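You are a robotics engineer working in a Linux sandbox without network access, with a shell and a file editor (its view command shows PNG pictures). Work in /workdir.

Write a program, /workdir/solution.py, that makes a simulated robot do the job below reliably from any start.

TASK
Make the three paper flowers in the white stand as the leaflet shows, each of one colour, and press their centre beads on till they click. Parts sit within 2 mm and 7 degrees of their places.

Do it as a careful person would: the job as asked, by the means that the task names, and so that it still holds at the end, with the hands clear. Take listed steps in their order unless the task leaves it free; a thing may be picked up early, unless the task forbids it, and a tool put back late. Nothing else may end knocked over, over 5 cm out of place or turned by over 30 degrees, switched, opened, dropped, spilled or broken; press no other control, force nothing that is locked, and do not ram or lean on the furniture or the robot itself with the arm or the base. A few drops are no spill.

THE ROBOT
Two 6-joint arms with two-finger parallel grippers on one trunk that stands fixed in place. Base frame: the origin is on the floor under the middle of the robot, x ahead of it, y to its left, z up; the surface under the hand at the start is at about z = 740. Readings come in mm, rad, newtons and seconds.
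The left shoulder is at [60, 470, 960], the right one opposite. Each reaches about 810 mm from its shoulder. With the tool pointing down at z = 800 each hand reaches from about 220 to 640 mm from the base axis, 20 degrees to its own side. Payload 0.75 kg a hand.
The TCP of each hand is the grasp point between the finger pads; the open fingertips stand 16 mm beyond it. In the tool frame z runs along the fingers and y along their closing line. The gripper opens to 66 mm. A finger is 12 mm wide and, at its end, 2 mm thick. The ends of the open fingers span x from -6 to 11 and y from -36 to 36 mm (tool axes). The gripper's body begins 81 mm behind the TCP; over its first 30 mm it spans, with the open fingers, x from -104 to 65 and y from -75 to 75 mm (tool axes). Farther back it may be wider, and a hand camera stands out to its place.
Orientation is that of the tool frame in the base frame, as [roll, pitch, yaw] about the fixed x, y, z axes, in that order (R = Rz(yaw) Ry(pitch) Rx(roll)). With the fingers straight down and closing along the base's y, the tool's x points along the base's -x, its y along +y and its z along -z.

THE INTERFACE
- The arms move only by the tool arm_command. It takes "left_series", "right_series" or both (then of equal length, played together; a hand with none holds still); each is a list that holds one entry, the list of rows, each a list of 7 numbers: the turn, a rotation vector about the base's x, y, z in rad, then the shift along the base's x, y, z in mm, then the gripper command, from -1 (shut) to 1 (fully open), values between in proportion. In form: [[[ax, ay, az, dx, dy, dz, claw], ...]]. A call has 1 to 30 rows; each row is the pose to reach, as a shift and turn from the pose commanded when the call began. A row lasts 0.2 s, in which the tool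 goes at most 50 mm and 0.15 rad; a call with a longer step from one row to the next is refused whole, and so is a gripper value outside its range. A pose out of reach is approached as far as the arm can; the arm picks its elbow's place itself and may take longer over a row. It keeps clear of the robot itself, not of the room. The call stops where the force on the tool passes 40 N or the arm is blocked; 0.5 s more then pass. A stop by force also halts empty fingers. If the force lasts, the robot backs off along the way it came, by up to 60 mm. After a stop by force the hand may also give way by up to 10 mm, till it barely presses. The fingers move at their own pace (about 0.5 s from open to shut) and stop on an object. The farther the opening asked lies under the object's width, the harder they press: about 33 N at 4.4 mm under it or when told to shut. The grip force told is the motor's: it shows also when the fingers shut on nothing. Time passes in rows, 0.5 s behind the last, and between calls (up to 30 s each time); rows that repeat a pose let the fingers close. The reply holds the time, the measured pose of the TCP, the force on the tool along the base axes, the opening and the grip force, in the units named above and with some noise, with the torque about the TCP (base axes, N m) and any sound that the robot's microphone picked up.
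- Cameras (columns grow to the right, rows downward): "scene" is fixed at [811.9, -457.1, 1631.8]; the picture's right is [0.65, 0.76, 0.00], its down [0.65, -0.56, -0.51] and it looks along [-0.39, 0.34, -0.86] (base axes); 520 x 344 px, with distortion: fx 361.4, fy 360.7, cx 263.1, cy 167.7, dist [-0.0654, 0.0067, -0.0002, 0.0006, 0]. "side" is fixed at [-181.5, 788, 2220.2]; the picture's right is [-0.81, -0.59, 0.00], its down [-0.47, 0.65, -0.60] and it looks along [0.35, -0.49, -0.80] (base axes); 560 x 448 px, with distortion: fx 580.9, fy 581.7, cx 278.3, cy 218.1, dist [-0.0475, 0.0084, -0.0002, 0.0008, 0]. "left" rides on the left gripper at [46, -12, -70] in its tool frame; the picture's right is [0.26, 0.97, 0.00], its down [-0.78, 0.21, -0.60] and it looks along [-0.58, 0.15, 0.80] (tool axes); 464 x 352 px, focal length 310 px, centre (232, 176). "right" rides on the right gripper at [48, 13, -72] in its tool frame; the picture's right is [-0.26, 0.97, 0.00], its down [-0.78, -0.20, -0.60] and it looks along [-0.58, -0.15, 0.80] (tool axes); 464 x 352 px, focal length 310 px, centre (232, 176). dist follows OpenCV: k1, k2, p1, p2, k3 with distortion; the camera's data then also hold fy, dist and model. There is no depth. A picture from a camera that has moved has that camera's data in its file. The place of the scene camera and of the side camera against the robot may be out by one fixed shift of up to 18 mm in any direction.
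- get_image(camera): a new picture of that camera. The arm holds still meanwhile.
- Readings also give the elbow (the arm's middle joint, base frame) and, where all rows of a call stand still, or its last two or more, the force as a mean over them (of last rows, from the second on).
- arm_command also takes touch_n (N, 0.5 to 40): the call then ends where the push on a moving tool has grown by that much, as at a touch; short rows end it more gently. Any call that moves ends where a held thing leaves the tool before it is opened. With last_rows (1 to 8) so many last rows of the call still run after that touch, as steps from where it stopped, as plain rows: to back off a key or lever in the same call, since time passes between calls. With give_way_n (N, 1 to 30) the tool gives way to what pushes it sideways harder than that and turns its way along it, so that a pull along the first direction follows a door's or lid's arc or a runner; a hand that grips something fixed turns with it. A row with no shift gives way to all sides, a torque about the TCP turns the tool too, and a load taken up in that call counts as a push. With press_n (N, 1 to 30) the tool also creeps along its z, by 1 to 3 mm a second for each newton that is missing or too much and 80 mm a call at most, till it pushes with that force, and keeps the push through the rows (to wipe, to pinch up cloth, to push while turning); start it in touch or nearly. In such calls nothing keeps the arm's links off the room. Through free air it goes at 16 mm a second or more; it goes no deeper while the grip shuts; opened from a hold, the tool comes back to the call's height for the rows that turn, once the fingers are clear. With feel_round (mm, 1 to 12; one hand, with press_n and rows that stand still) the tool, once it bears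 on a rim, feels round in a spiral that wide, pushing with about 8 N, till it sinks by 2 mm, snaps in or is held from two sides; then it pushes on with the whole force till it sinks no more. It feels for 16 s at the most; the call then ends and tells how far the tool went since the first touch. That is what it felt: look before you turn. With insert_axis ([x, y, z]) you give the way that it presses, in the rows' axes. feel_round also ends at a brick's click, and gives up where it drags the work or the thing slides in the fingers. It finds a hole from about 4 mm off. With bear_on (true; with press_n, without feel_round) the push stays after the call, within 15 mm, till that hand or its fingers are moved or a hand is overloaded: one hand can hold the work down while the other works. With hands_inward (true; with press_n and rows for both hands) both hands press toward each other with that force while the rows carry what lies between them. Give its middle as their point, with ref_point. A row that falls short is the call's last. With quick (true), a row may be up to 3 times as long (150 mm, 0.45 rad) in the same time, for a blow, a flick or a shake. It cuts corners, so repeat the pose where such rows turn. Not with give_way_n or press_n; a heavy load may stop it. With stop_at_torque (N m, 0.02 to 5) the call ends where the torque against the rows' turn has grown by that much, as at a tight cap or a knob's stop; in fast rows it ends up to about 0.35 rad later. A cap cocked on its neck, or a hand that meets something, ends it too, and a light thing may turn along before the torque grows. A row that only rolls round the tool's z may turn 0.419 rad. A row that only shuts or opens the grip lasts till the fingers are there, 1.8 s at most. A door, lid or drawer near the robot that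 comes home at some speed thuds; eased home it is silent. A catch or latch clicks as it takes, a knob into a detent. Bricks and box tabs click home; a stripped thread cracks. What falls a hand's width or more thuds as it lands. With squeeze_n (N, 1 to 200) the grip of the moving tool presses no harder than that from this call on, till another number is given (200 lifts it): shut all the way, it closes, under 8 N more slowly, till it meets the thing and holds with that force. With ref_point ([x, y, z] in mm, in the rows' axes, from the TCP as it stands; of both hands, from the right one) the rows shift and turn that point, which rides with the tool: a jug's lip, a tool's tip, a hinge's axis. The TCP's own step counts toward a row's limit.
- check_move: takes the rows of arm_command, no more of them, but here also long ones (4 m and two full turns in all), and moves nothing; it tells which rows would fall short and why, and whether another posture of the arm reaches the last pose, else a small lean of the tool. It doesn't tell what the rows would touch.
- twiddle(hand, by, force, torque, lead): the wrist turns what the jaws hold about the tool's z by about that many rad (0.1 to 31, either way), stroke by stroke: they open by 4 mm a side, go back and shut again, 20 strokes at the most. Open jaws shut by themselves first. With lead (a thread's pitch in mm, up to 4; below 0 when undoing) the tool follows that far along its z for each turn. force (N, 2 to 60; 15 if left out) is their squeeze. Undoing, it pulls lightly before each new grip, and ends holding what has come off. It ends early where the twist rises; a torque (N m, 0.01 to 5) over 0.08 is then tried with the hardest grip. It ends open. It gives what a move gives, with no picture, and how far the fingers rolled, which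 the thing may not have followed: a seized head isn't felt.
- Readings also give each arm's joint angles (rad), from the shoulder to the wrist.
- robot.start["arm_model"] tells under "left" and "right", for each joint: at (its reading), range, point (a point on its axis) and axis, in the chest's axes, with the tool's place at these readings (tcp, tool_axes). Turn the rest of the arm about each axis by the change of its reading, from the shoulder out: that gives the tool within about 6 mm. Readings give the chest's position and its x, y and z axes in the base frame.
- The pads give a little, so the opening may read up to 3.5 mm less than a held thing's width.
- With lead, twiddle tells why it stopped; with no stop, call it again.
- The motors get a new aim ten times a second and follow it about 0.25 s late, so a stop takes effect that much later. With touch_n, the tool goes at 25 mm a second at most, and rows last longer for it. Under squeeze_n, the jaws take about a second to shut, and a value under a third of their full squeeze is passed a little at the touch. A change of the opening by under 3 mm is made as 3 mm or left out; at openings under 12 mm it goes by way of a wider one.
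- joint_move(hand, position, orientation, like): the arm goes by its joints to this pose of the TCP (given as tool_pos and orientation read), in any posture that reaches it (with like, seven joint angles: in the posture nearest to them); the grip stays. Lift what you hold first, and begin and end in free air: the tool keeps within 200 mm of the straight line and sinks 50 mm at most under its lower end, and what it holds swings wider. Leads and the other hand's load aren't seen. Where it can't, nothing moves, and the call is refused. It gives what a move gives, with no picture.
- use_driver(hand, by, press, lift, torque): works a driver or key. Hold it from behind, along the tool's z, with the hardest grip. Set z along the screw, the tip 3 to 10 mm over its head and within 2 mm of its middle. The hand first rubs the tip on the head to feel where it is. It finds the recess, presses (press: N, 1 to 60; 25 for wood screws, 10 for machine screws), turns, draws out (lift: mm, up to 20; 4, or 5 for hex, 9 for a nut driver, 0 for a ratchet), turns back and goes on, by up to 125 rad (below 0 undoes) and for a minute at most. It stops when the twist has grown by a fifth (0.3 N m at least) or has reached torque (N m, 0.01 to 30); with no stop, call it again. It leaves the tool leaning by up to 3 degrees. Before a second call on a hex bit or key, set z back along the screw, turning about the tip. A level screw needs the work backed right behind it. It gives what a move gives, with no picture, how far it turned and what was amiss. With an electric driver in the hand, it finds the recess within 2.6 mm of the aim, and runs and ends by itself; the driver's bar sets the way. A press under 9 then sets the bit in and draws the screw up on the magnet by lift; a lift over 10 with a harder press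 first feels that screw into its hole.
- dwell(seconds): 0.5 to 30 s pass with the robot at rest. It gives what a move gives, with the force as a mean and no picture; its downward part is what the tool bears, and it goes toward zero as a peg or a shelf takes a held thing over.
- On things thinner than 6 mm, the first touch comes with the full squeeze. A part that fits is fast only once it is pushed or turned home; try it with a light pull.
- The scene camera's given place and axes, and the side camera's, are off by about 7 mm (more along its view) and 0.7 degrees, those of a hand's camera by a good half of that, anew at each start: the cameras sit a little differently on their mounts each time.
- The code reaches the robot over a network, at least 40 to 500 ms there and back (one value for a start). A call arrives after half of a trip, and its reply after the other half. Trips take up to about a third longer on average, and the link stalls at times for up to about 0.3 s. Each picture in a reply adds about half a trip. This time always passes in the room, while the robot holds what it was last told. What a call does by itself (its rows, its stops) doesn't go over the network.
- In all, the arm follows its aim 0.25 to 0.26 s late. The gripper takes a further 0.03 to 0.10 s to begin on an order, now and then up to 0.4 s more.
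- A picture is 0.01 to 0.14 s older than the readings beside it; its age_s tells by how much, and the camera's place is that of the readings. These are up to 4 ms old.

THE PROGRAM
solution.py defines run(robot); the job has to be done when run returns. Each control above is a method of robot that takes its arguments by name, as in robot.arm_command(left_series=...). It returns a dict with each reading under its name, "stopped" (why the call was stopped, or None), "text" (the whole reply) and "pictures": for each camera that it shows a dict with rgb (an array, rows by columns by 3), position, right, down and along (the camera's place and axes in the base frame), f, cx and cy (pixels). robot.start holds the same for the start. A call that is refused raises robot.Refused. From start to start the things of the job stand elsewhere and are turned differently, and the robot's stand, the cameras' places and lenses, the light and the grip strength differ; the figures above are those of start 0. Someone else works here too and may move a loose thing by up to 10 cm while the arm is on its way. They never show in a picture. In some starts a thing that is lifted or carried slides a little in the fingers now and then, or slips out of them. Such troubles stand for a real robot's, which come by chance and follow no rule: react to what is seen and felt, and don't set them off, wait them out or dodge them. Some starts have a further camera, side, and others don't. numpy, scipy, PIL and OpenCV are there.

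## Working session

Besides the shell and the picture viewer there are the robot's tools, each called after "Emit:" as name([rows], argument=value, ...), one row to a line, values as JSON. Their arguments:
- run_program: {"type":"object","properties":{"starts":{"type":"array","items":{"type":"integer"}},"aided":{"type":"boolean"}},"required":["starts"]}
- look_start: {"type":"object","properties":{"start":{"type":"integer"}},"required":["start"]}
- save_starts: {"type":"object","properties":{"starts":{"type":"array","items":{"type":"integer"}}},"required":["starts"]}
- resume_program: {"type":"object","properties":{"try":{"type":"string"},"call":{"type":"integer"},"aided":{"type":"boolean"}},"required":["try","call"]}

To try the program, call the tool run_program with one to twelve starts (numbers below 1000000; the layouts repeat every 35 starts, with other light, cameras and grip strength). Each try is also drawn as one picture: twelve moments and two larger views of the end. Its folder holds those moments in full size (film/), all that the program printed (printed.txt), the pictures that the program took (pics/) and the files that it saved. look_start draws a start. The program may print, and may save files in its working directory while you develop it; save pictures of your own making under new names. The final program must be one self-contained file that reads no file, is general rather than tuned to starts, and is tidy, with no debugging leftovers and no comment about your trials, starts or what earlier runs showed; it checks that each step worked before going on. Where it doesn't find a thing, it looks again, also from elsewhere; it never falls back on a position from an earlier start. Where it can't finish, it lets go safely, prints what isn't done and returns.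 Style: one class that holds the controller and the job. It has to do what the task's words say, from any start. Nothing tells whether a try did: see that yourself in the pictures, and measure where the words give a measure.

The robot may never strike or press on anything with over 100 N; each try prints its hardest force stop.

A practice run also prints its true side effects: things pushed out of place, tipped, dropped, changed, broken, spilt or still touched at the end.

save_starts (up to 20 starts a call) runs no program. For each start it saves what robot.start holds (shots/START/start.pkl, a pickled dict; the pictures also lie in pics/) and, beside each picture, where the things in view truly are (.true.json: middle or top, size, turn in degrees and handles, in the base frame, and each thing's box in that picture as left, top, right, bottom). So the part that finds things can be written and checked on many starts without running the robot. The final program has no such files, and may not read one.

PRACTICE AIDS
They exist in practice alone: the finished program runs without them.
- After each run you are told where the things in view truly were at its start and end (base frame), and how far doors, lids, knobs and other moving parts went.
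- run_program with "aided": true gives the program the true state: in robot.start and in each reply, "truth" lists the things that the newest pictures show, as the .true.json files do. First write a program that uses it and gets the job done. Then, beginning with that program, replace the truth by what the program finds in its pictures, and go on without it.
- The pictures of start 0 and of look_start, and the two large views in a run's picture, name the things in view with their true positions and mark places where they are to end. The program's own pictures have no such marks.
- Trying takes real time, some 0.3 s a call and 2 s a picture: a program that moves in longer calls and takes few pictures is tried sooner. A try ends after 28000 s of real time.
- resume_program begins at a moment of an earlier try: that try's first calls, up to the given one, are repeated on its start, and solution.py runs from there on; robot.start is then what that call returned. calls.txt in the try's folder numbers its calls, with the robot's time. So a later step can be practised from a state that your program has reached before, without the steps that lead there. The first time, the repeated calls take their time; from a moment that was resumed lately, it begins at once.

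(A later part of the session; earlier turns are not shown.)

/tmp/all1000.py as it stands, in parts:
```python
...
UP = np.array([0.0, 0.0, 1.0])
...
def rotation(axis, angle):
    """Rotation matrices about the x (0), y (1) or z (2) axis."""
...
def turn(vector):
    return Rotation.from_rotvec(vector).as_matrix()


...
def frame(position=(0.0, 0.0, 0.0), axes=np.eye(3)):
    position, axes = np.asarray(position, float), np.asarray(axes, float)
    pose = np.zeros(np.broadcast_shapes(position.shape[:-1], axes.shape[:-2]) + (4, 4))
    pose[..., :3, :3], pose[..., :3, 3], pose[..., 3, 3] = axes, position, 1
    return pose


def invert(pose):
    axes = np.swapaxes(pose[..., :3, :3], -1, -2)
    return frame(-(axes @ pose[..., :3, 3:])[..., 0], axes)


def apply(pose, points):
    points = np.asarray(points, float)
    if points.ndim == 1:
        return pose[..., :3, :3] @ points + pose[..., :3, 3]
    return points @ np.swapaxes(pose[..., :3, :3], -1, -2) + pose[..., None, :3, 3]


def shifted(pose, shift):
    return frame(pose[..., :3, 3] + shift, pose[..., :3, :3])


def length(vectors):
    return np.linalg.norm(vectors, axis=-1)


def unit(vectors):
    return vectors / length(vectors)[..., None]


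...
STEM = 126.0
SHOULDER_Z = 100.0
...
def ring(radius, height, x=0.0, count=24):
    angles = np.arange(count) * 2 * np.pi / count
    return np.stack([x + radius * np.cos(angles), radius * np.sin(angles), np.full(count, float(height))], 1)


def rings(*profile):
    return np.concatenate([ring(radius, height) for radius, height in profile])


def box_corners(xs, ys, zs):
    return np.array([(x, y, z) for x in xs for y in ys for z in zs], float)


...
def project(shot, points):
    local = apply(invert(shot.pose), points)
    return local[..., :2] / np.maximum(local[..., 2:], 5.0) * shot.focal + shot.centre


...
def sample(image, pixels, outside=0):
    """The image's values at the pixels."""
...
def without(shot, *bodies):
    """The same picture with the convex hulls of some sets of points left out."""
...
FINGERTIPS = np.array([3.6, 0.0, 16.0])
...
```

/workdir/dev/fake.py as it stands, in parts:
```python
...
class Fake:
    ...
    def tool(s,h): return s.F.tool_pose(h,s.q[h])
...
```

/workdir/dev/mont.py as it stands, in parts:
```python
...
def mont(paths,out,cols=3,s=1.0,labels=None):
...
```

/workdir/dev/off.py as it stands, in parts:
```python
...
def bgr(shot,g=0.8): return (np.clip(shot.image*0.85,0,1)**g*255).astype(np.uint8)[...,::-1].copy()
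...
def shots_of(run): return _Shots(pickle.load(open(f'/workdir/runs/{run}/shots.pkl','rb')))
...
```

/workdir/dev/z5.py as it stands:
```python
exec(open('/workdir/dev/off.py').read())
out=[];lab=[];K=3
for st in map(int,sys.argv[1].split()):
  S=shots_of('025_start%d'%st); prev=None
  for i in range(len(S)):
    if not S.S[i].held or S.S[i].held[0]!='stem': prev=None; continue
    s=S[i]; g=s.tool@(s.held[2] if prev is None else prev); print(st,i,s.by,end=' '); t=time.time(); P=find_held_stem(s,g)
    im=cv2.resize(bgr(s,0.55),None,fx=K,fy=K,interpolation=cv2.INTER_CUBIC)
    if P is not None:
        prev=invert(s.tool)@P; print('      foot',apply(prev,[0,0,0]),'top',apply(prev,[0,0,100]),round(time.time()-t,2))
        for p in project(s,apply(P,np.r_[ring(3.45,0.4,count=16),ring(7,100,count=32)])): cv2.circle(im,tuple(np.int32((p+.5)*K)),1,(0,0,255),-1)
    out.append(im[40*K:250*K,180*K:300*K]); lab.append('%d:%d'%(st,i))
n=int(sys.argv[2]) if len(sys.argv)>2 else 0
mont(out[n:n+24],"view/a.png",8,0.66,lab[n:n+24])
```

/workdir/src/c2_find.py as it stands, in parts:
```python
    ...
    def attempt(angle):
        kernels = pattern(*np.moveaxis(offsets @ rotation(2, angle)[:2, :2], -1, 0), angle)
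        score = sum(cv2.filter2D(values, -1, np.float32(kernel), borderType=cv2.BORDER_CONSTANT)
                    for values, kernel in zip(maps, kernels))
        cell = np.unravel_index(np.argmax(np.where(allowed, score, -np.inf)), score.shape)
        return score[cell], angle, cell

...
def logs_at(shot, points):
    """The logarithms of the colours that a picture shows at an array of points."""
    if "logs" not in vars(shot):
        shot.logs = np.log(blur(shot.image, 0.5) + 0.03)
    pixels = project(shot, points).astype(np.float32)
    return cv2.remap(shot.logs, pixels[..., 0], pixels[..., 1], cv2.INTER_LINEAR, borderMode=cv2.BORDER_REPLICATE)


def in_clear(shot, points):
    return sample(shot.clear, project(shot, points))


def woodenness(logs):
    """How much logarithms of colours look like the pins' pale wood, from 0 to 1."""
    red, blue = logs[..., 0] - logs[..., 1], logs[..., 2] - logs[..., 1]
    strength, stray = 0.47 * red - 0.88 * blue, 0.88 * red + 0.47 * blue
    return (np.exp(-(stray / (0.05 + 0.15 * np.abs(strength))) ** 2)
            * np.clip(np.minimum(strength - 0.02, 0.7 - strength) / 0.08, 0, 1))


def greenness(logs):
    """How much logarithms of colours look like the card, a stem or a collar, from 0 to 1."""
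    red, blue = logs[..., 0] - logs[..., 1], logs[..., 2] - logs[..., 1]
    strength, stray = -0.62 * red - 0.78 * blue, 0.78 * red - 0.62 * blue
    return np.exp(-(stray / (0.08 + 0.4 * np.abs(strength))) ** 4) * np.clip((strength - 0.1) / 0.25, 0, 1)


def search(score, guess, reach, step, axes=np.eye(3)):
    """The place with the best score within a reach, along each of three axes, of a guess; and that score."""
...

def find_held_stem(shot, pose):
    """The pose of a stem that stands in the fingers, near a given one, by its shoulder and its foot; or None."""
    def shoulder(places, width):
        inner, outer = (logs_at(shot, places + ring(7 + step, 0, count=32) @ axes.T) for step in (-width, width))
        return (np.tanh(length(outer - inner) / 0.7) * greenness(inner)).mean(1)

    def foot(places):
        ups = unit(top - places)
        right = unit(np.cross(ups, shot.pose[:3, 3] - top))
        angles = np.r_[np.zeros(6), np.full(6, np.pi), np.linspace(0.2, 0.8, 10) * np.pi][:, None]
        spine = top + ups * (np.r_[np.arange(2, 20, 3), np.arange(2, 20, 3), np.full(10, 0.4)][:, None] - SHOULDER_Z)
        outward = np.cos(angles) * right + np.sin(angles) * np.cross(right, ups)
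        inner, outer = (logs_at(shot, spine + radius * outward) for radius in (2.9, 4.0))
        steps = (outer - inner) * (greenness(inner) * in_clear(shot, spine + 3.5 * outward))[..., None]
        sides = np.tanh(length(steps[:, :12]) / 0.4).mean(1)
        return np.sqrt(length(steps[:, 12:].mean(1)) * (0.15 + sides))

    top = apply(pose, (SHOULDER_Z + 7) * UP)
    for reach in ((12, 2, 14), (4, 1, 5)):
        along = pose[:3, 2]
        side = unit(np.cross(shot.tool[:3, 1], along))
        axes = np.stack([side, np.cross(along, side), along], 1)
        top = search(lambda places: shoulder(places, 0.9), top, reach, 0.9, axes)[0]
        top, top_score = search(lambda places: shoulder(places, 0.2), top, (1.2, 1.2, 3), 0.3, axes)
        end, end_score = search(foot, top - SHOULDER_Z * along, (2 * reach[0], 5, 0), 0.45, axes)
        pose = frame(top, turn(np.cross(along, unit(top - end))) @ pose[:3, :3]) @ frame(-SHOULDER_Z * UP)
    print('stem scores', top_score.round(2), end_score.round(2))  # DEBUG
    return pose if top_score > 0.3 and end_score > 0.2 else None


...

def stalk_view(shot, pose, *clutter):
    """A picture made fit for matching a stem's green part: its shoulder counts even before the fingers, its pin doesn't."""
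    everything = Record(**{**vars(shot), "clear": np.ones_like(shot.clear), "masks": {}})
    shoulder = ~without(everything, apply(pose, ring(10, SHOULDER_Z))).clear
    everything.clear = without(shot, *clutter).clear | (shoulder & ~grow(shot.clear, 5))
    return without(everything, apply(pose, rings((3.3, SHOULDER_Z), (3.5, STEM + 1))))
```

View /workdir/view/a.png

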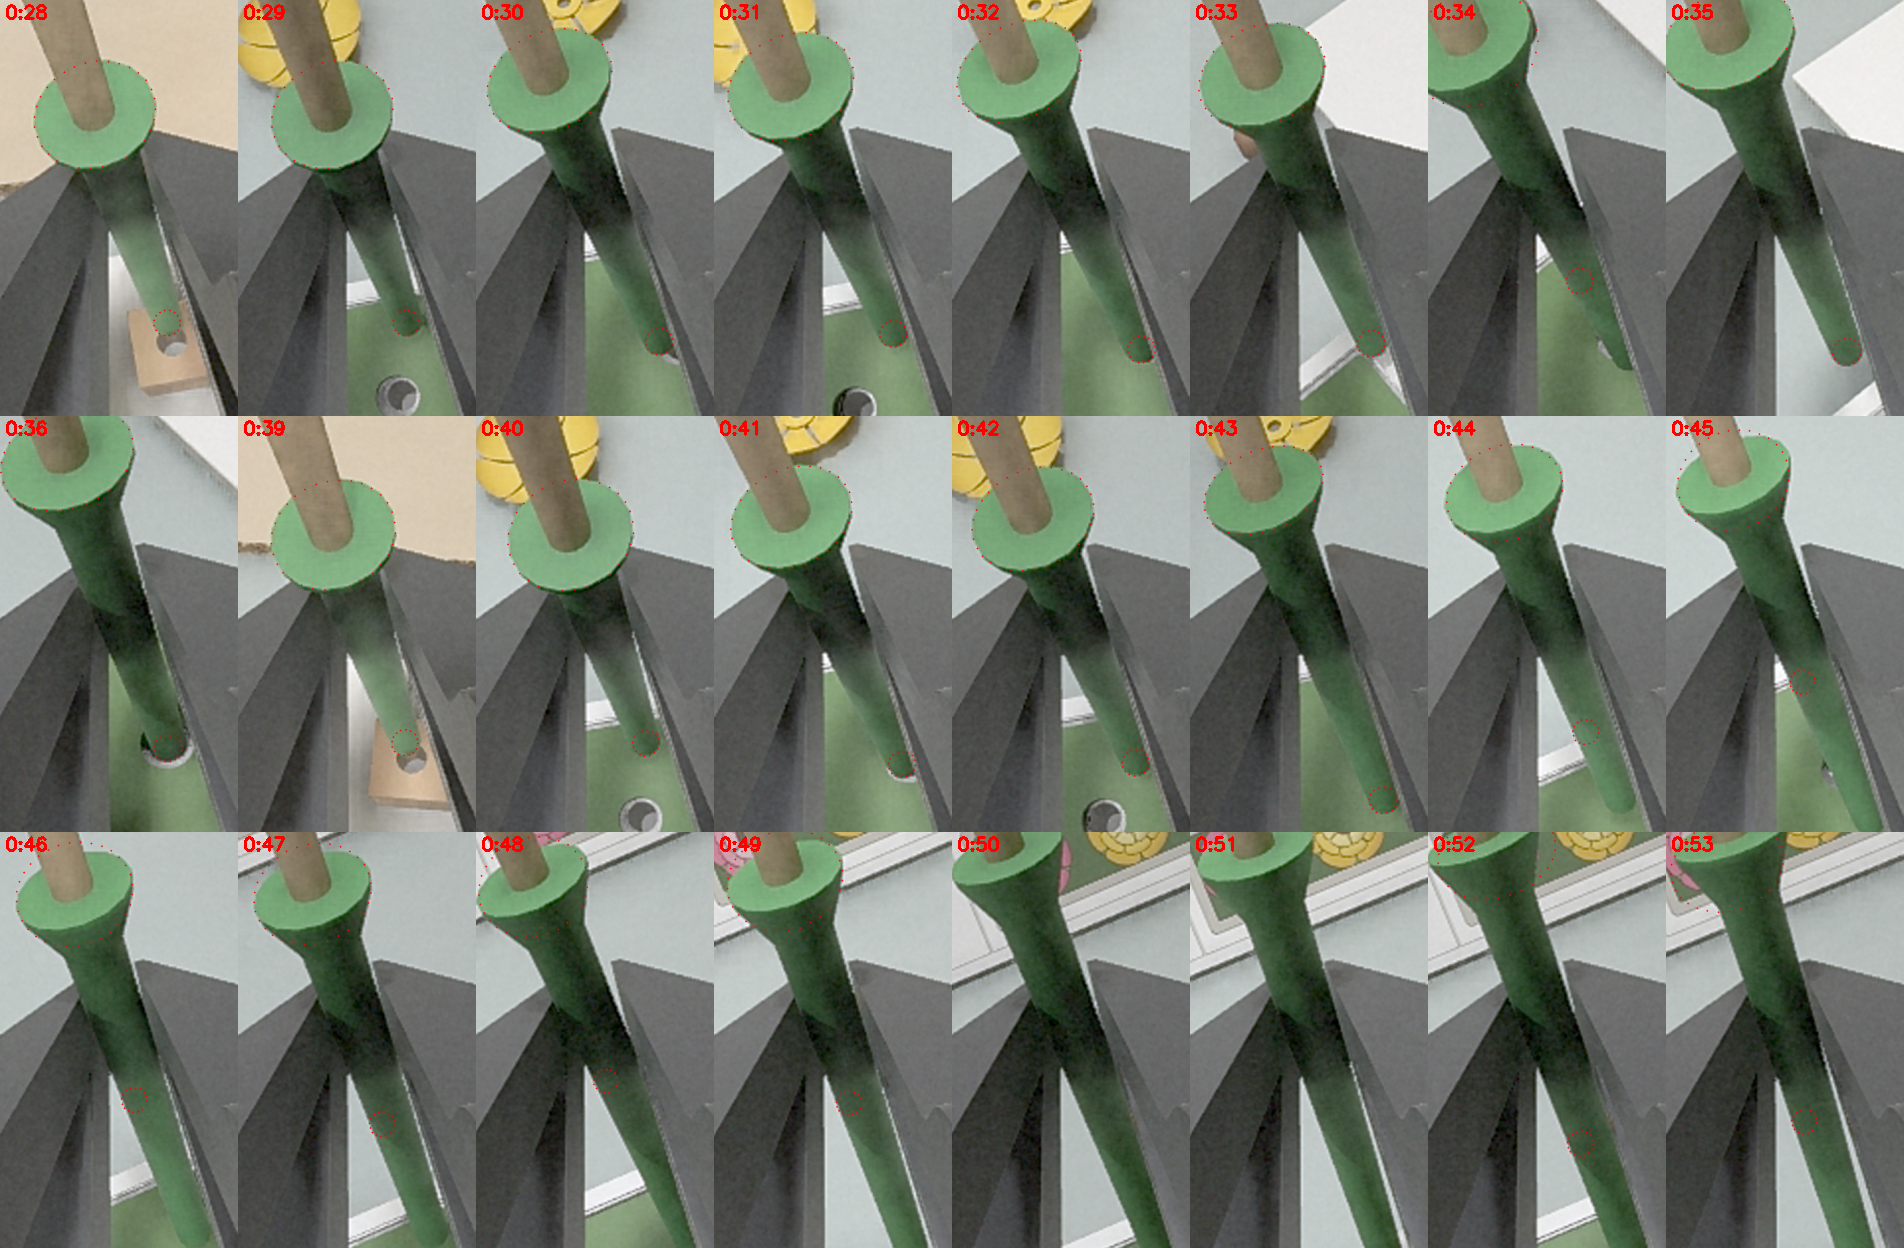

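```bash
cd /workdir; python3 - <<'E'
p='src/c2_find.py'; s=open(p).read()
s=s.replace("np.linspace(0.2, 0.8, 10) * np.pi]","np.linspace(0.2, 0.8, 12) * np.pi]").replace("np.full(10, 0.4)]","np.full(12, 0.4)]")
s=s.replace("return np.sqrt(length(steps[:, 12:].mean(1)) * (0.15 + sides))","return np.sqrt(np.minimum(*(length(steps[:, k:k + 6].mean(1)) for k in (12, 18))) * (0.15 + sides))")
open(p,'w').write(s)
E
python3 dev/z5.py "0 3 5 8 14 26 33" 24 > /tmp/o.txt; python3 - <<'E'
import re
t=open('/tmp/o.txt').read().replace('\n      foot',' foot')
for l in t.split('\n'):
    if l and (l.startswith(('0 3','0 4','3 ','5 ','14 ','8 ')) ): print(re.sub(r'\s+',' ',l.replace('stem scores',''))[:90])
E
```

```text
0 30 went_in 0.7 0.63 foot [-61.61 0.56 40.39] top [25.99 -0.06 -7.84] 0.2
0 31 peek 0.69 0.62 foot [-60.58 -0.01 42.43] top [25.51 0.18 -8.45] 0.21
0 32 went_in 0.44 0.33 foot [-49.12 -6.73 64.94] top [24.96 -1.39 -2.02] 0.21
0 33 peek 0.4 0.39 foot [-31.23 -6.59 77.28] top [25.56 -0.43 -4.79] 0.21
0 34 went_in 0.38 0.56 foot [-13.43 -8.24 82.84] top [30.56 -2.32 -6.76] 0.21
0 35 peek 0.37 0.95 foot [-1.82 -1.98 87.81] top [30.23 -0.21 -6.9 ] 0.21
0 36 went_in 0.37 0.96 foot [-3. -0.89 87. ] top [29.89 0.34 -7.43] 0.21
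0 39 pick 0.73 0.47 foot [-61.22 -2.64 46.56] top [21.74 1.22 -9.14] 0.18
0 40 peek 0.7 0.65 foot [-61.2 -1.62 46.58] top [21.74 1.16 -9.21] 0.21
0 41 went_in 0.73 0.4 foot [-64.23 0.53 40.49] top [23.56 -0.36 -7.37] 0.2
0 42 peek 0.68 0.47 foot [-64.17 0.62 41.01] top [23.28 0. -7.49] 0.2
0 43 went_in 0.67 0.54 foot [-68. 0.98 31.61] top [25.51 -0.43 -3.81] 0.21
0 44 peek 0.72 0.33 foot [-67.73 1.01 31.51] top [25.65 -0.13 -4.25] 0.21
0 45 went_in 0.48 0.57 foot [-72.79 -1.24 15.11] top [25.82 -0.95 -1.5 ] 0.21
0 46 peek 0.34 0.55 foot [-73.38 -0.03 -5.22] top [26.6 1.16 -6.95] 0.2
0 47 peek 0.36 0.58 foot [-74.48 0.5 -15.45] top [24.9 -0.47 -4.4 ] 0.2
0 48 went_in 0.32 0.6 foot [-73.22 4.21 -12.91] top [25.98 -2.59 -2.33] 0.2
0 49 peek 0.53 0.37 foot [-71.11 2.03 14.77] top [27.56 0.02 -1.35] 0.2
3 28 pick 0.5 0.08
3 29 peek 0.57 0.02
3 30 peek 0.53 0.08
3 31 went_in 0.45 0.2 foot [-42.85 -11.26 63.93] top [27.02 -0.81 -6.84] 0.21
3 32 peek 0.38 0.45 foot [-25.13 -9.93 79.92] top [25.5 -0.8 -5.83] 0.2
3 33 peek 0.39 0.79 foot [-16.27 -14.6 79.11] top [27.04 0.71 -9.71] 0.2
3 34 peek 0.37 0.63 foot [-19.49 -15.54 86.98] top [23.86 -2.09 -2.12] 0.22
3 35 views_of 0.4 0.84 foot [ 4.11 -14.87 86.51] top [26.62 0.51 -9.7 ] 0.22
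3 36 views_of 0.39 0.6 foot [-16.18 -14.66 79.18] top [27.45 0.33 -9.54] 0.21
3 37 views_of 0.33 0.75 foot [ 3.28 -16.12 89.33] top [25.1 -0.28 -6.96] 0.21
3 38 views_of 0.4 0.57 foot [-19.39 -12.12 84.94] top [24.52 -1.78 -4.31] 0.21
3 39 peek 0.36 0.59 foot [-18.16 -15.58 83.42] top [25.05 -1.31 -5.63] 0.21
3 40 peek 0.39 0.71 foot [-15.92 -14.99 78.48] top [ 27.3 0.35 -10.38] 0.21
3 41 peek 0.36 0.56 foot [-19.26 -15.41 83.35] top [24.29 -1.41 -5.57] 0.21
3 42 views_of 0.39 0.83 foot [ 1.91 -16.63 86.26] top [25.64 -0.08 -9.46] 0.21
3 43 views_of 0.39 0.53 foot [-18.16 -14.86 80.32] top [25.43 -0.32 -8.5 ] 0.21
3 44 views_of 0.31 0.65 foot [ 0.61 -17.83 90.13] top [23.79 -0.83 -5.65] 0.21
3 45 views_of 0.39 0.52 foot [-22.34 -16.5 87.51] top [21.96 -3.1 -1.13] 0.21
3 46 peek 0.41 0.53 foot [-18.25 -14.8 79.61] top [25.49 -0.24 -9.12] 0.2
3 47 peek 0.35 0.71 foot [ -9.13 -19.43 85.74] top [24.53 -1.24 -6.64] 0.23
3 48 peek 0.38 0.61 foot [ -9.84 -20.29 82.5 ] top [25.3 -0.24 -8.95] 0.23
3 49 views_of 0.35 0.85 foot [ 0.17 -17.57 91.18] top [23.42 -1.8 -4.79] 0.22
3 50 views_of 0.37 0.52 foot [-19.43 -15.29 82.28] top [24.78 -1.02 -6.27] 0.23
3 51 views_of 0.32 0.62 foot [ 1.05 -17.28 87.37] top [24.75 -0.48 -8.32] 0.22
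3 52 views_of 0.4 0.62 foot [-23.08 -13.48 89.44] top [21.06 -3.65 0.25] 0.19
3 53 peek 0.38 0.53 foot [-12.5 -19.5 84.11] top [25.03 -0.74 -6.66] 0.2
3 54 went_in 0.3 0.82
3 55 peek 0.35 0.69 foot [ -3.88 -23.49 77.54] top [ 32.7 -1.12 -12.8 ] 0.18
3 56 peek 0.32 0.85 foot [ -4.05 -22.7 79.41] top [ 32.1 -1.3 -11.34] 0.2
3 57 peek 0.34 0.8 foot [ -3.53 -21.63 78.43] top [ 32.69 -1.02 -12.47] 0.2
3 58 peek 0.34 0.88 foot [ -3.88 -22.3 79.15] top [ 32.29 -1.17 -11.65] 0.2
3 59 views_of 0.36 0.8 foot [ 15.68 -19.69 84.6 ] top [ 32.16 -0.98 -12.25] 0.21
3 60 views_of 0.35 0.56 foot [ -4.37 -20.64 79.94] top [ 31.91 -1.19 -11.2 ] 0.2
3 61 views_of 0.34 0.72 foot [ 14.89 -20.69 87.06] top [30.82 -1.22 -9.73] 0.22
3 62 views_of 0.33 0.58 foot [ -6.54 -21.74 85.22] top [29.56 -1.95 -5.91] 0.2
3 63 peek 0.29 0.91
3 64 peek 0.31 0.75 foot [-16.35 -21.47 99.02] top [23.18 -4.61 8.72] 0.15
3 65 peek 0.37 0.65 foot [-17.59 -22.5 99.22] top [23.29 -4.76 9.69] 0.16
3 66 views_of 0.4 0.9 foot [ 10.71 -19.87 82.28] top [ 29.94 -1.2 -14.06] 0.16
3 67 views_of 0.4 0.58 foot [ 10.67 -19.38 82.45] top [ 29.92 -1.16 -13.97] 0.16
3 68 views_of 0.37 0.7 foot [ 10.74 -21.07 81.83] top [ 29.91 -0.99 -14.24] 0.16
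3 69 views_of 0.35 0.69 foot [-14.72 -22.51 82.06] top [27.4 -2.8 -6.47] 0.16
3 70 peek 0.35 0.75 foot [-10.28 -19.72 74.09] top [ 30.59 -0.71 -15.17] 0.15
3 71 went_in 0.36 0.86 foot [ 2.56 -15.13 74.21] top [ 35.39 -0.87 -19.16] 0.15
3 72 peek 0.27 0.64
3 73 went_in 0.2 0.63
3 74 peek 0.37 0.63 foot [-10.86 -9.04 75.55] top [ 30.89 -0.35 -14.91] 0.19
3 75 went_in 0.43 0.75 foot [ -8.64 -12.83 76.03] top [ 32.58 2.91 -13.71] 0.16
3 76 peek 0.39 0.81 foot [-1.6 -6.35 68.48] top [ 35.9 3.41 -23.7 ] 0.17
3 77 went_in 0.35 0.99 foot [-0.17 -1.23 69.65] top [ 36.75 5.66 -23.03] 0.16
3 78 peek 0.4 0.79 foot [-2.85 -6.4 67.64] top [ 35.57 3.45 -24.16] 0.15
3 79 went_in 0.32 0.72 foot [ 3.43 -10.81 77.33] top [ 37.21 5.26 -15.41] 0.16
3 80 peek 0.41 0.62 foot [ 1.01 -17.91 86.33] top [33.17 2.22 -6.19] 0.16
3 81 went_in 0.36 0.83 foot [ 15.07 -12.46 69.17] top [ 42.49 5.62 -25.28] 0.16
5 28 pick 0.48 0.0
5 29 peek 0.57 0.0
5 30 went_in 0.38 0.0
5 33 pick 0.49 0.0
5 34 peek 0.48 0.0
5 35 went_in 0.45 0.0
5 38 pick 0.52 0.0
5 39 peek 0.42 0.0
5 40 peek 0.45 0.19
5 41 went_in 0.4 0.29 foot [-27.1 -11.58 64.2 ] top [ 32.99 1.98 -14.58] 0.15
5 42 peek 0.33 0.6 foot [ -9.56 -20.47 76.07] top [ 32.73 0.75 -12.03] 0.15
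5 43 peek 0.35 0.7 foot [ -8.65 -20.15 73.13] top [ 33.73 0.99 -14.94] 0.14
5 44 went_in 0.35 0.86 foot [ 13.9 -17.82 68.98] top [ 43.8 5.39 -23.58] 0.14
8 31 pick 0.61 0.22 foot [-49.51 -8.78 65.68] top [21.18 -0.76 -4.59] 0.13
8 32 peek 0.53 0.58 foot [-26.28 -11.66 81.11] top [21.58 -0.42 -5.97] 0.15
8 33 went_in 0.4 1.1 foot [-20.83 -8.64 90.37] top [21.39 -1.81 -0.03] 0.15
8 34 peek 0.41 1.02 foot [-22.7 -8.02 89.21] top [20.9 -1.37 -0.53] 0.15
8 35 went_in 0.36 1.11 foot [-12.36 -5.9 93.3 ] top [25.21 -0.96 0.76] 0.15
8 36 peek 0.4 1.13 foot [-11.59 -5.12 90.43] top [26.16 -0.45 -2.05] 0.17
8 37 went_in 0.39 1.04 foot [-5.61 -8.88 82.41] top [ 30.41 -1.7 -10.6 ] 0.18
8 38 peek 0.41 1.1 foot [-8.55 -7.4 79.03] top [ 30.31 -0.58 -12.86] 0.17
8 39 went_in 0.38 1.06 foot [ 6.57 -8.85 78.69] top [ 36.16 -1.52 -16.55] 0.15
8 40 peek 0.41 1.04 foot [ 1.61 -6.3 75.55] top [ 35.57 0.22 -18.28] 0.15
8 41 went_in 0.29 0.0
8 46 pick 0.68 0.23 foot [-52.94 -8.04 61.62] top [19.41 -0.01 -6.95] 0.14
8 47 peek 0.56 0.64 foot [-33.02 -10.49 81.5 ] top [17.71 -0.5 -4.09] 0.15
8 48 went_in 0.55 0.68 foot [-31.75 -10.59 79.18] top [18.9 -0.6 -6.46] 0.15
8 51 pick 0.66 0.18
8 52 peek 0.5 0.22 foot [-71.11 -4.44 32.51] top [20.15 0.39 -8.08] 0.15
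8 53 went_in 0.44 0.66 foot [-72.44 -5.65 24.52] top [ 21.03 0.06 -10.57] 0.15
14 28 pick 0.44 0.19
14 29 peek 0.43 0.4 foot [-71.42 -9.56 22.08] top [ 22.17 1.01 -11.52] 0.15
14 30 went_in 0.47 0.53 foot [-59.49 -12.62 23.38] top [ 31.69 1.02 -15.34] 0.15
14 31 peek 0.41 0.42 foot [-61.96 -9.18 14.43] top [ 31.66 1.69 -18.99] 0.14
14 32 went_in 0.48 0.53 foot [-62. -13.72 21.69] top [ 30.09 0.5 -14.6 ] 0.16
14 35 pick 0.46 0.22 foot [-44.2 -12.1 69.62] top [20.6 -1.37 -5.79] 0.15
14 36 peek 0.43 0.5 foot [-23.6 -15.16 87.11] top [18.99 -1.52 -2.33] 0.15
14 37 went_in 0.43 0.87 foot [-17.59 -11.43 86.62] top [21.42 -1.45 -4.91] 0.15
14 38 peek 0.44 0.72 foot [ -4.78 -15.62 95.09] top [18.9 -1.55 -1.04] 0.15
14 39 went_in 0.44 0.55 foot [ -4.37 -13.54 89.08] top [20.13 -0.46 -6.99] 0.15
14 42 pick 0.57 0.0
14 43 peek 0.47 0.0
14 44 peek 0.57 0.0
14 45 went_in 0.64 0.0
14 46 peek 0.62 0.0
14 47 peek 0.66 0.0
14 48 went_in 0.34 0.0
```

View /workdir/view/a.png

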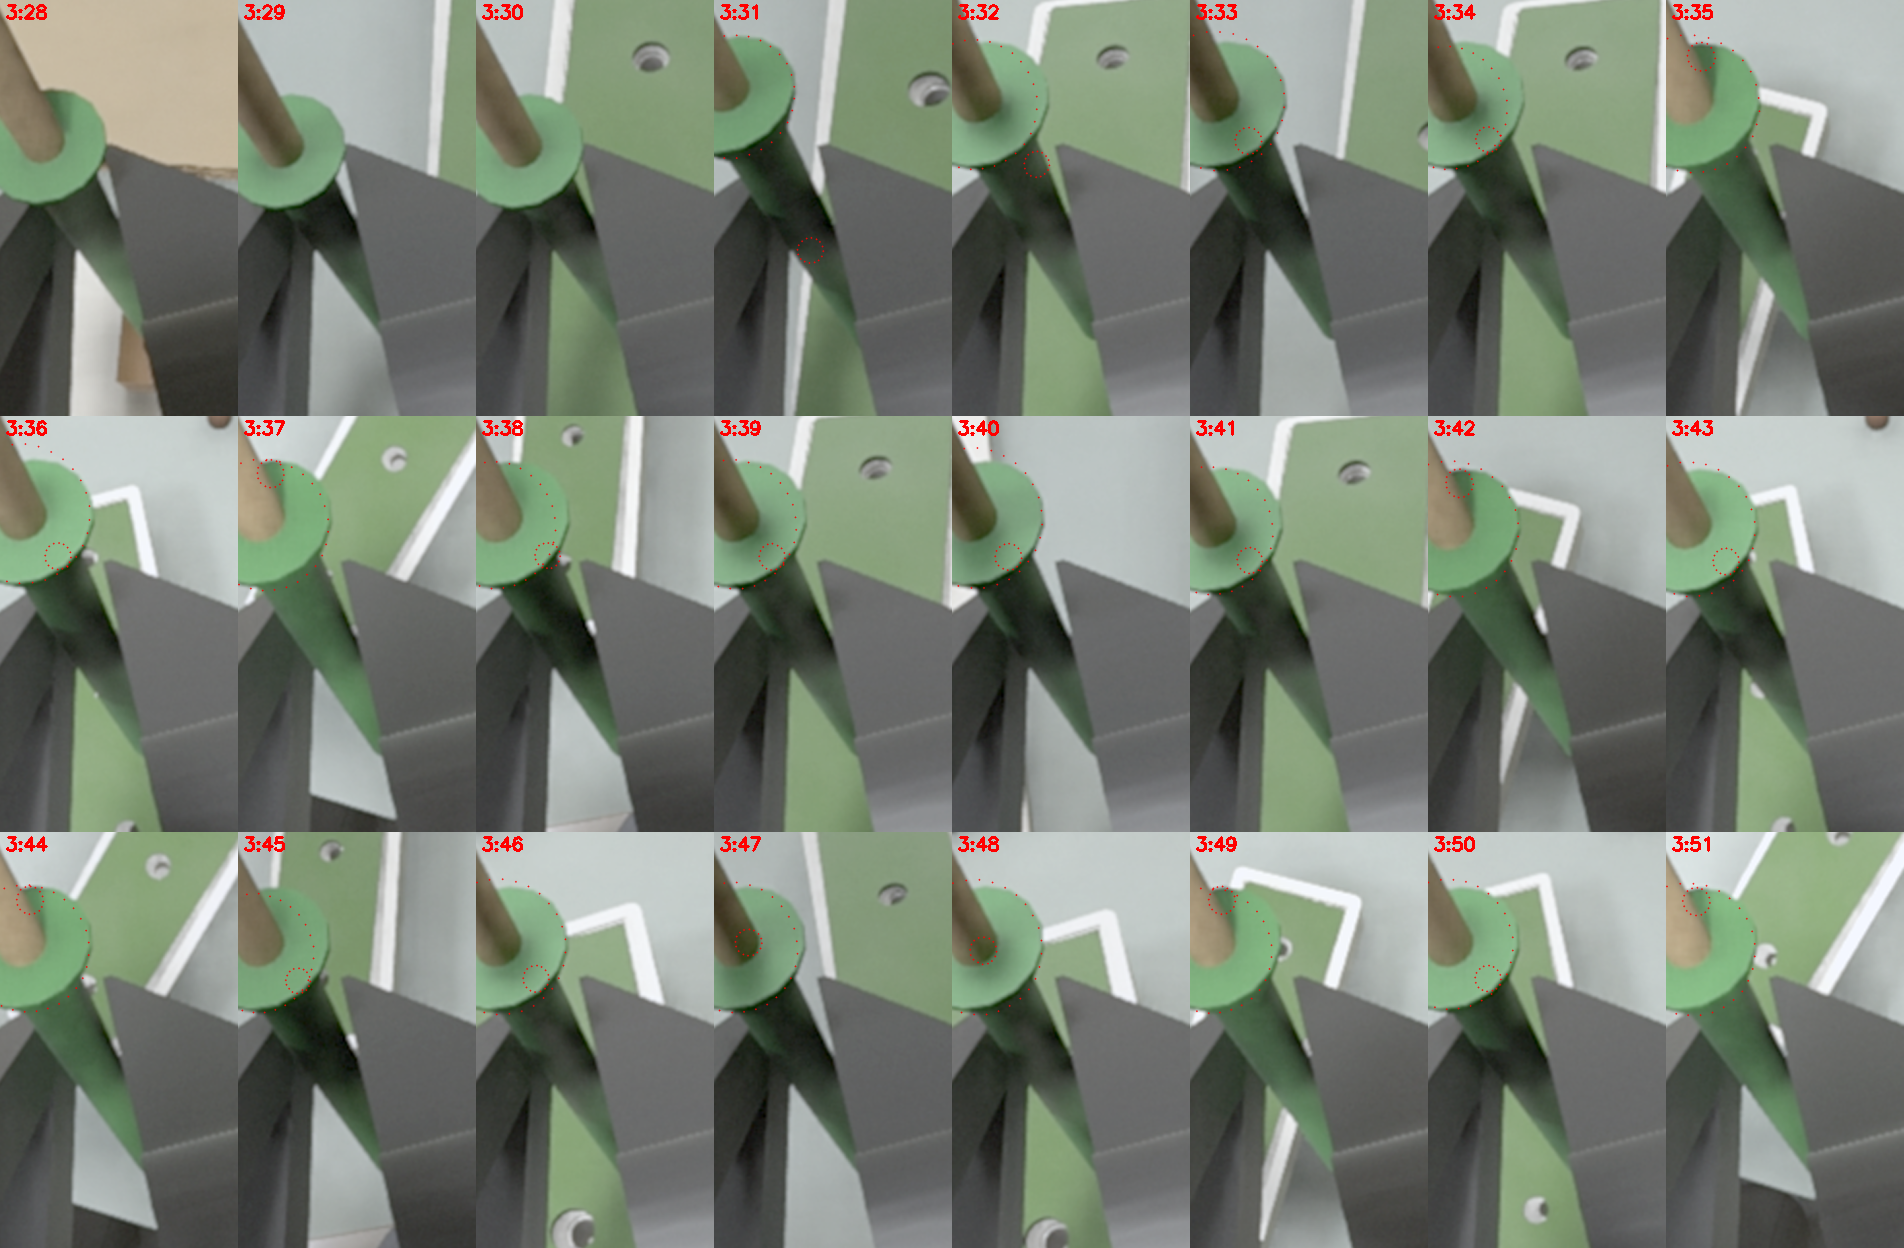

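```bash
cd /workdir; python3 - <<'E'
p='src/c2_find.py'; s=open(p).read()
a=s.index('def find_held_stem'); b=s.index('def stalk_view')
s=s[:a]+'''def fit_edges(shot, outline, strength, moved, doubts, reaches, start=0.0):
    """Moves an outline onto the strongest edges near it, round by round, each with its reach in pixels.

    outline(pose) gives points and their outward ways; strength(inner, outer) rates the edge between points;
    moved(x) gives the pose for some offsets, which are expected to stay within their doubts.
    Returns the pose, how well each point found its edge (0 to 1), and the offsets.
    """
    x = np.zeros(len(doubts)) + start
    for reach in reaches:
        points, outward = outline(moved(x))
        slopes = project(shot, points + 0.5 * outward) - project(shot, points - 0.5 * outward)
        pixel = (outward / length(slopes)[:, None])[:, None]
        steps = np.arange(-reach, reach + 0.01, 0.1)
        lines = points[:, None] + steps[:, None] * pixel
        strengths = strength(lines - 1.3 * pixel, lines + 1.3 * pixel)
        best = np.argmax(strengths * (1 - 0.3 * (steps / reach) ** 2), 1)
        peaks_ = np.maximum(strengths - 0.7 * strengths[np.arange(len(best)), best][:, None], 0) * (np.abs(steps - steps[best, None]) < 2)
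        edges = project(shot, points) + unit(slopes) * ((peaks_ @ steps) / (peaks_.sum(1) + 1e-9))[:, None]
        weights = np.clip(strengths.max(1) / 0.25 - 0.3, 0, 1)

        def gaps(x):
            return ((project(shot, outline(moved(x))[0]) - edges) * unit(slopes)).sum(1)

        def misfits(x):
            return np.r_[gaps(x) * weights / max(0.4, reach / 6), x / doubts]

        x = least_squares(misfits, x, loss="cauchy", x_scale=doubts, ftol=1e-3).x
    return moved(x), weights * np.exp(-(gaps(x) / 0.9) ** 2), x


def find_rim(shot, guess):
    """The stand's pose, from above and near a guess, by the outer edge of its white rim; or None."""
    points = np.r_[box_corners(np.linspace(-96, 96, 33), (-34, 34), [0]), box_corners((-105, 105), np.linspace(-26, 26, 12), [0])]
    outward = np.sign(points) * (np.abs(points) > (100, 30, 0))

    def strength(inner, outer):
        way = unit(outer - inner)
        rim = np.minimum(logs_at(shot, inner).mean(-1), logs_at(shot, inner - 2.5 * way).mean(-1) + 0.1)
        return 1.5 * (rim - logs_at(shot, outer).mean(-1)) * in_clear(shot, outer + way) * in_clear(shot, inner - 3 * way)

    pose, found, _ = fit_edges(shot, lambda pose: (apply(pose, points), outward @ pose[:3, :3].T), strength,
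                               lambda x: shifted(guess, x[:3]) @ frame(axes=rotation(2, x[3])), (9, 9, 4, 0.1), (16, 8, 3, 2))
    sides = found[:66].reshape(-1, 2).sum(0)
    print('rim', sides.round(1), found[66:].sum().round(1))  # DEBUG
    return pose if sides.min() > 5 and found[66:].sum() > 3 else None


# Bands of a stem's outline as seen from above it: heights, radius, and angles from its right side toward the eye.
STEM_OUTLINE = np.concatenate([box_corners(*band) for band in (
    (np.linspace(3, 58, 12), [3.5], (0, np.pi)), ([0.4], [3.45], np.linspace(0.12, 0.88, 9) * np.pi),
    ([SHOULDER_Z], [6.92], np.linspace(-0.25, 1.25, 32) * np.pi), ([SHOULDER_Z], [2.48], np.linspace(0.15, 0.85, 6) * np.pi),
    (np.linspace(105, 124, 10), [2.48], (0, np.pi)), ([STEM - 0.7], [2.48], np.linspace(1.2, 1.8, 6) * np.pi))])


def find_held_stem(shot, guess):
    """The pose of a stem that stands in the fingers, near a guess, or None. Its foot may be behind a finger."""
    heights, radii, angles = STEM_OUTLINE.T[..., None]
    along = guess[:3, 2]
    side = unit(np.cross(shot.tool[:3, 1], along))
    axes = np.stack([side, np.cross(along, side), along], 1)
    pinch = guess[:3, 3] + along * ((apply(shot.tool, FINGERTIPS - 8 * UP) - guess[:3, 3]) @ along)

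    def moved(x):
        swing = turn(axes[:, :2] @ x[3:])
        return frame(pinch + axes @ x[:3] + swing @ (guess[:3, 3] - pinch), swing @ guess[:3, :3])

    def outline(pose):
        right = unit(np.cross(pose[:3, 2], shot.pose[:3, 3] - pose[:3, 3]))
        outward = np.cos(angles) * right + np.sin(angles) * np.cross(right, pose[:3, 2])
        return pose[:3, 3] + heights * pose[:3, 2] + radii * outward, outward

    def strength(inner, outer):
        within = logs_at(shot, inner)
        own = np.where(radii < 3, woodenness(within), greenness(within))
        shows = np.where(heights < SHOULDER_Z, in_clear(shot, inner), sample(np.ones_like(shot.clear), project(shot, outer)))
        return length(logs_at(shot, outer) - within) * own * shows

    def shoulder(places):
        inner, outer = (logs_at(shot, places + ring(radius, 0, count=24) @ axes.T) for radius in (6.1, 7.9))
        return (np.tanh(length(outer - inner) / 0.7) * greenness(inner)).mean(1)

    top = search(shoulder, apply(guess, (SHOULDER_Z + 6) * UP), (11, 2, 13), 1.0, axes)[0]
    doubts, tries = np.array([1.5, 1.0, 3.0, 0.025, 0.015]), []
    for pivot in (0.0, 0.07, -0.07, 0.16, -0.16, 0.28, -0.28):
        shift = (top - apply(moved(np.array([0, 0, 0, 0, pivot])), SHOULDER_Z * UP)) @ axes
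        pose, found, x = fit_edges(shot, outline, strength, moved, doubts, (9, 5, 2.5, 2), np.r_[shift, 0, pivot])
        tries.append((found.sum() - np.log1p((x / doubts) ** 2).sum(), pose, found))
    _, pose, found = max(tries, key=lambda attempt: attempt[0])
    print('stem found', *(part.sum().round(1) for part in np.split(found, [24, 33, 65, 71, 91])))  # DEBUG
    return pose if found[heights[:, 0] < SHOULDER_Z].sum() > 3 and found[heights[:, 0] == SHOULDER_Z].sum() > 14 else None


'''+s[b:]
open(p,'w').write(s)
E
cat > dev/z5.py <<'E'
exec(open('/workdir/dev/off.py').read())
import io,contextlib
out=[];lab=[];K=3
for st in sys.argv[1].split():
  S=shots_of(st if '_' in st else '025_start'+st); prev=None; n=0
  for i in range(len(S)):
    if not S.S[i].held or S.S[i].held[0]!='stem': prev=None; n=0; continue
    n+=1
    if n>int(sys.argv[2]): continue
    s=S[i]; g=s.tool@(s.held[2] if prev is None else prev); t=time.time(); f=io.StringIO()
    with contextlib.redirect_stdout(f): P=find_held_stem(s,g); t=time.time()-t; h=Record(**vars(s)); h.clear=without(s,apply(P if P is not None else g,rings((9,0),(5,14)))).clear; Q=find_held_stem(h,g)
    im=cv2.resize(bgr(s,0.55),None,fx=K,fy=K,interpolation=cv2.INTER_CUBIC); T=invert(s.tool)
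    print(st[-2:],i,s.by,f.getvalue().split('\n')[0][11:],end=' ')
    if P is not None:
        prev=T@P; print('| foot',apply(prev,[0,0,0]).round(1),'top',apply(prev,[0,0,100]).round(1),'prior',(T@g-prev)[:3,3].round(1),'blind',None if Q is None else (T@Q-prev)[:3,3].round(1),round(t,1),end='')
        for p in project(s,apply(P,np.r_[ring(3.45,0.4,count=16),ring(7,100,count=32),ring(2.5,125.3,count=16)])): cv2.circle(im,tuple(np.int32((p+.5)*K)),2,(0,0,255),-1)
    print()
    out.append(im[:250*K,160*K:300*K]); lab.append('%s:%d'%(st[-2:],i))
n=int(sys.argv[3]) if len(sys.argv)>3 else 0
mont(out[n:n+21],"view/a.png",7,0.62,lab[n:n+21])
E
python3 dev/z5.py "0 3 5 8 14 26 33" 3 6
```

```text
0 28 pick 18.0 8.4 28.0 0.0 16.4 0.0 | foot [-61.3  -2.1  48.1] top [21.6  1.1 -7.7] prior [0.7 2.1 0.8] blind [ 0.6 -0.3  0.9] 0.3
0 29 peek 17.2 8.5 25.9 0.0 12.0 0.1 | foot [-61.4  -1.8  48.3] top [21.5  1.  -7.5] prior [ 0.1 -0.3 -0.3] blind [-0.  -0.2 -0.3] 0.2
0 30 went_in 13.2 3.5 21.4 0.0 8.5 0.0 | foot [-57.3  -1.7  48. ] top [25.7 -0.1 -7.7] prior [-4.1 -0.1  0.3] blind [ 0.  -0.2  0. ] 0.3
0 39 pick 19.2 7.9 27.5 0.1 17.2 0.0 | foot [-60.8  -2.3  46.4] top [21.9  1.3 -9.6] prior [1.  2.3 1.2] blind [ 0.7 -0.4  1.2] 0.3
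0 40 peek 16.9 8.4 25.8 0.0 14.4 0.3 | foot [-61.2  -2.   46.6] top [21.7  1.2 -9.2] prior [ 0.3 -0.3 -0.2] blind [ 0.1 -0.3 -0. ] 0.2
0 41 went_in 5.9 1.8 25.4 0.0 15.0 0.0 | foot [-63.3   1.6  43.4] top [23.3 -0.5 -6.6] prior [ 2.1 -3.6  3.2] blind [ 4.7 -4.1 10.9] 0.3
3 28 pick 3.0 0.0 27.6 0.0 15.4 2.8 
3 29 peek 2.7 0.0 24.9 0.0 9.5 4.7 
3 30 peek 2.8 0.0 21.4 0.0 10.9 3.1 
5 28 pick 0.0 0.0 26.3 0.0 15.8 3.1 
5 29 peek 0.0 0.0 26.4 0.0 11.6 3.2 
5 30 went_in 0.4 0.0 16.4 0.0 10.3 5.2 
5 33 pick 0.0 0.0 28.0 0.0 16.0 3.9 
5 34 peek 0.0 0.0 26.0 0.0 11.0 3.7 
5 35 went_in 0.0 0.0 26.7 0.0 10.9 5.2 
5 38 pick 1.8 0.0 28.4 0.0 13.8 4.1 
5 39 peek 1.9 0.0 27.0 0.0 11.1 1.6 
5 40 peek 5.4 0.0 25.5 0.0 6.6 1.4 | foot [-58.   -8.3  51.3] top [21.3  1.8 -8.8] prior [-1.1  1.  -2. ] blind [0. 0. 0.] 0.3
8 31 pick 10.5 1.5 25.5 0.2 17.0 4.5 | foot [-59.6   0.1  47.6] top [23.  -0.  -8.7] prior [ 0.2 -0.1  1.3] blind [-0.3  0.  -0.4] 0.2
8 32 peek 11.1 0.2 26.0 0.1 16.3 4.9 | foot [-60.2   0.3  47.1] top [22.8 -0.1 -8.6] prior [ 0.6 -0.2  0.6] blind [-0.1 -0.  -0.1] 0.3
8 33 went_in 7.3 1.0 23.4 0.2 17.7 0.4 | foot [-62.5   2.5  44. ] top [24.3 -1.2 -5.6] prior [ 2.3 -2.2  3.1] blind [ 5.1 -4.4 10.7] 0.3
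8 46 pick 9.6 2.8 28.9 0.4 17.2 1.8 | foot [-62.2  -1.   47.7] top [20.3  0.2 -8.8] prior [0.2 1.  0.5] blind [ 0.2 -0.3  0.3] 0.2
8 47 peek 11.5 2.9 27.4 0.1 16.5 3.1 | foot [-62.4  -0.9  47.5] top [20.3  0.2 -8.8] prior [ 0.1 -0.1  0.2] blind [-0.7  0.4 -1. ] 0.2
8 48 went_in 5.4 0.0 29.0 0.1 15.9 4.8 | foot [-62.5   1.1  47.1] top [20.2 -0.1 -9.1] prior [ 0.2 -2.   0.3] blind [-0.   0.1 -0. ] 0.3
8 51 pick 10.0 2.4 26.5 0.2 13.9 5.0 | foot [-62.5  -0.3  48.7] top [20.3  0.1 -7.4] prior [0.3 0.3 1. ] blind [-0.5  0.1 -0.5] 0.3
8 52 peek 8.3 1.9 27.2 0.1 16.2 4.6 | foot [-63.   -0.1  48.5] top [20.1  0.1 -7.1] prior [ 0.5 -0.2  0.2] blind [-0.4  0.1 -0.4] 0.3
8 53 went_in 7.7 0.0 26.4 0.3 16.4 4.7 | foot [-63.2   1.   48.4] top [20.  -0.3 -7.1] prior [ 0.2 -1.1  0.1] blind [-0.  -0.1 -0.1] 0.2
14 28 pick 9.9 0.0 26.4 0.0 15.4 0.0 | foot [-60.7  -2.7  48.8] top [21.6  0.7 -8. ] prior [-0.8  2.7  1. ] blind [-0.1 -0.  -0.1] 0.3
14 29 peek 10.0 0.0 26.6 0.0 7.6 0.0 | foot [-60.7  -2.9  48.9] top [21.4  0.7 -8. ] prior [ 0.   0.2 -0.1] blind [-0.   0.1 -0.1] 0.3
14 30 went_in 7.0 1.9 24.7 0.0 2.9 0.0 | foot [-52.5  -1.5  39.2] top [ 31.9   1.1 -14.4] prior [-8.2 -1.4  9.8] blind [ 0.3 -0.1  0.7] 0.3
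14 35 pick 2.5 0.0 26.7 0.0 16.4 0.0 
14 36 peek 2.1 0.0 26.3 0.0 14.5 0.0 
14 37 went_in 1.4 0.0 24.5 0.0 13.2 0.0 
14 42 pick 0.0 0.0 27.2 0.0 13.6 4.0 
14 43 peek 0.0 0.0 23.5 0.0 10.4 2.7 
14 44 peek 0.0 0.0 26.4 0.0 12.8 3.3 
26 28 pick 0.0 0.0 27.8 0.1 17.9 1.8 
26 29 peek 0.0 0.0 26.0 0.1 15.2 2.8 
26 30 went_in 0.3 0.0 22.2 0.0 14.5 0.0 
26 48 pick 0.0 0.0 26.2 0.6 18.3 3.6 
26 49 peek 0.0 0.0 25.8 0.0 16.7 3.9 
26 50 went_in 0.0 0.0 24.4 0.0 18.2 2.0 
33 44 pick 13.1 4.6 24.2 0.0 13.0 0.0 | foot [-57.2  -1.2  49.5] top [24.9 -0.1 -7.5] prior [-3.9  1.2 -1.4] blind [ 0.6 -0.4  1.1] 0.3
33 45 peek 18.7 3.7 25.7 0.0 8.7 0.0 | foot [-54.5  -2.7  54.8] top [24.5 -0.3 -6.4] prior [-2.7  1.5 -5.3] blind [-3.7  2.  -5.7] 0.2
33 46 went_in 16.7 2.3 25.2 0.0 6.0 0.0 | foot [-56.4  -1.6  48.5] top [27.4 -0.9 -6. ] prior [ 1.9 -1.1  6.3] blind [ 3.3 -0.7  4.9] 0.2
33 51 pick 11.0 4.9 26.8 0.0 16.1 0.0 | foot [-59.6  -1.7  44. ] top [ 21.5   0.2 -14.4] prior [-0.8  1.7  3.1] blind [ 1.6 -1.2  2.7] 0.3
33 52 peek 11.6 5.9 24.9 0.0 8.6 0.0 | foot [-59.9  -1.7  44.2] top [ 21.2   0.1 -14.2] prior [ 0.4 -0.  -0.1] blind [ 0.9 -0.7  1.2] 0.3
33 53 went_in 11.5 3.8 27.0 0.0 9.2 0.0 | foot [-53.7  -3.3  40.9] top [ 25.2   0.6 -20.4] prior [-6.2  1.6  3.3] blind [ 0.9 -0.7  1.1] 0.2
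33 60 pick 13.3 2.5 23.5 0.0 7.2 1.0 | foot [-58.9   1.3  52. ] top [20.9 -2.5 -8.1] prior [-3.3 -1.3 -2.1] blind [ 6.1 -5.1  8.8] 0.3
33 61 peek 11.7 1.0 24.3 0.0 8.1 0.0 | foot [-60.    2.2  49. ] top [21.2 -2.1 -9.3] prior [ 1.  -0.9  3. ] blind [ 1.2 -1.3  2.7] 0.3
33 62 went_in 9.3 3.9 24.8 0.0 10.1 0.7 | foot [-58.2  -0.3  52.4] top [20.9 -1.8 -8.8] prior [-1.8  2.5 -3.4] blind [-1.7  1.3 -2.9] 0.3
```

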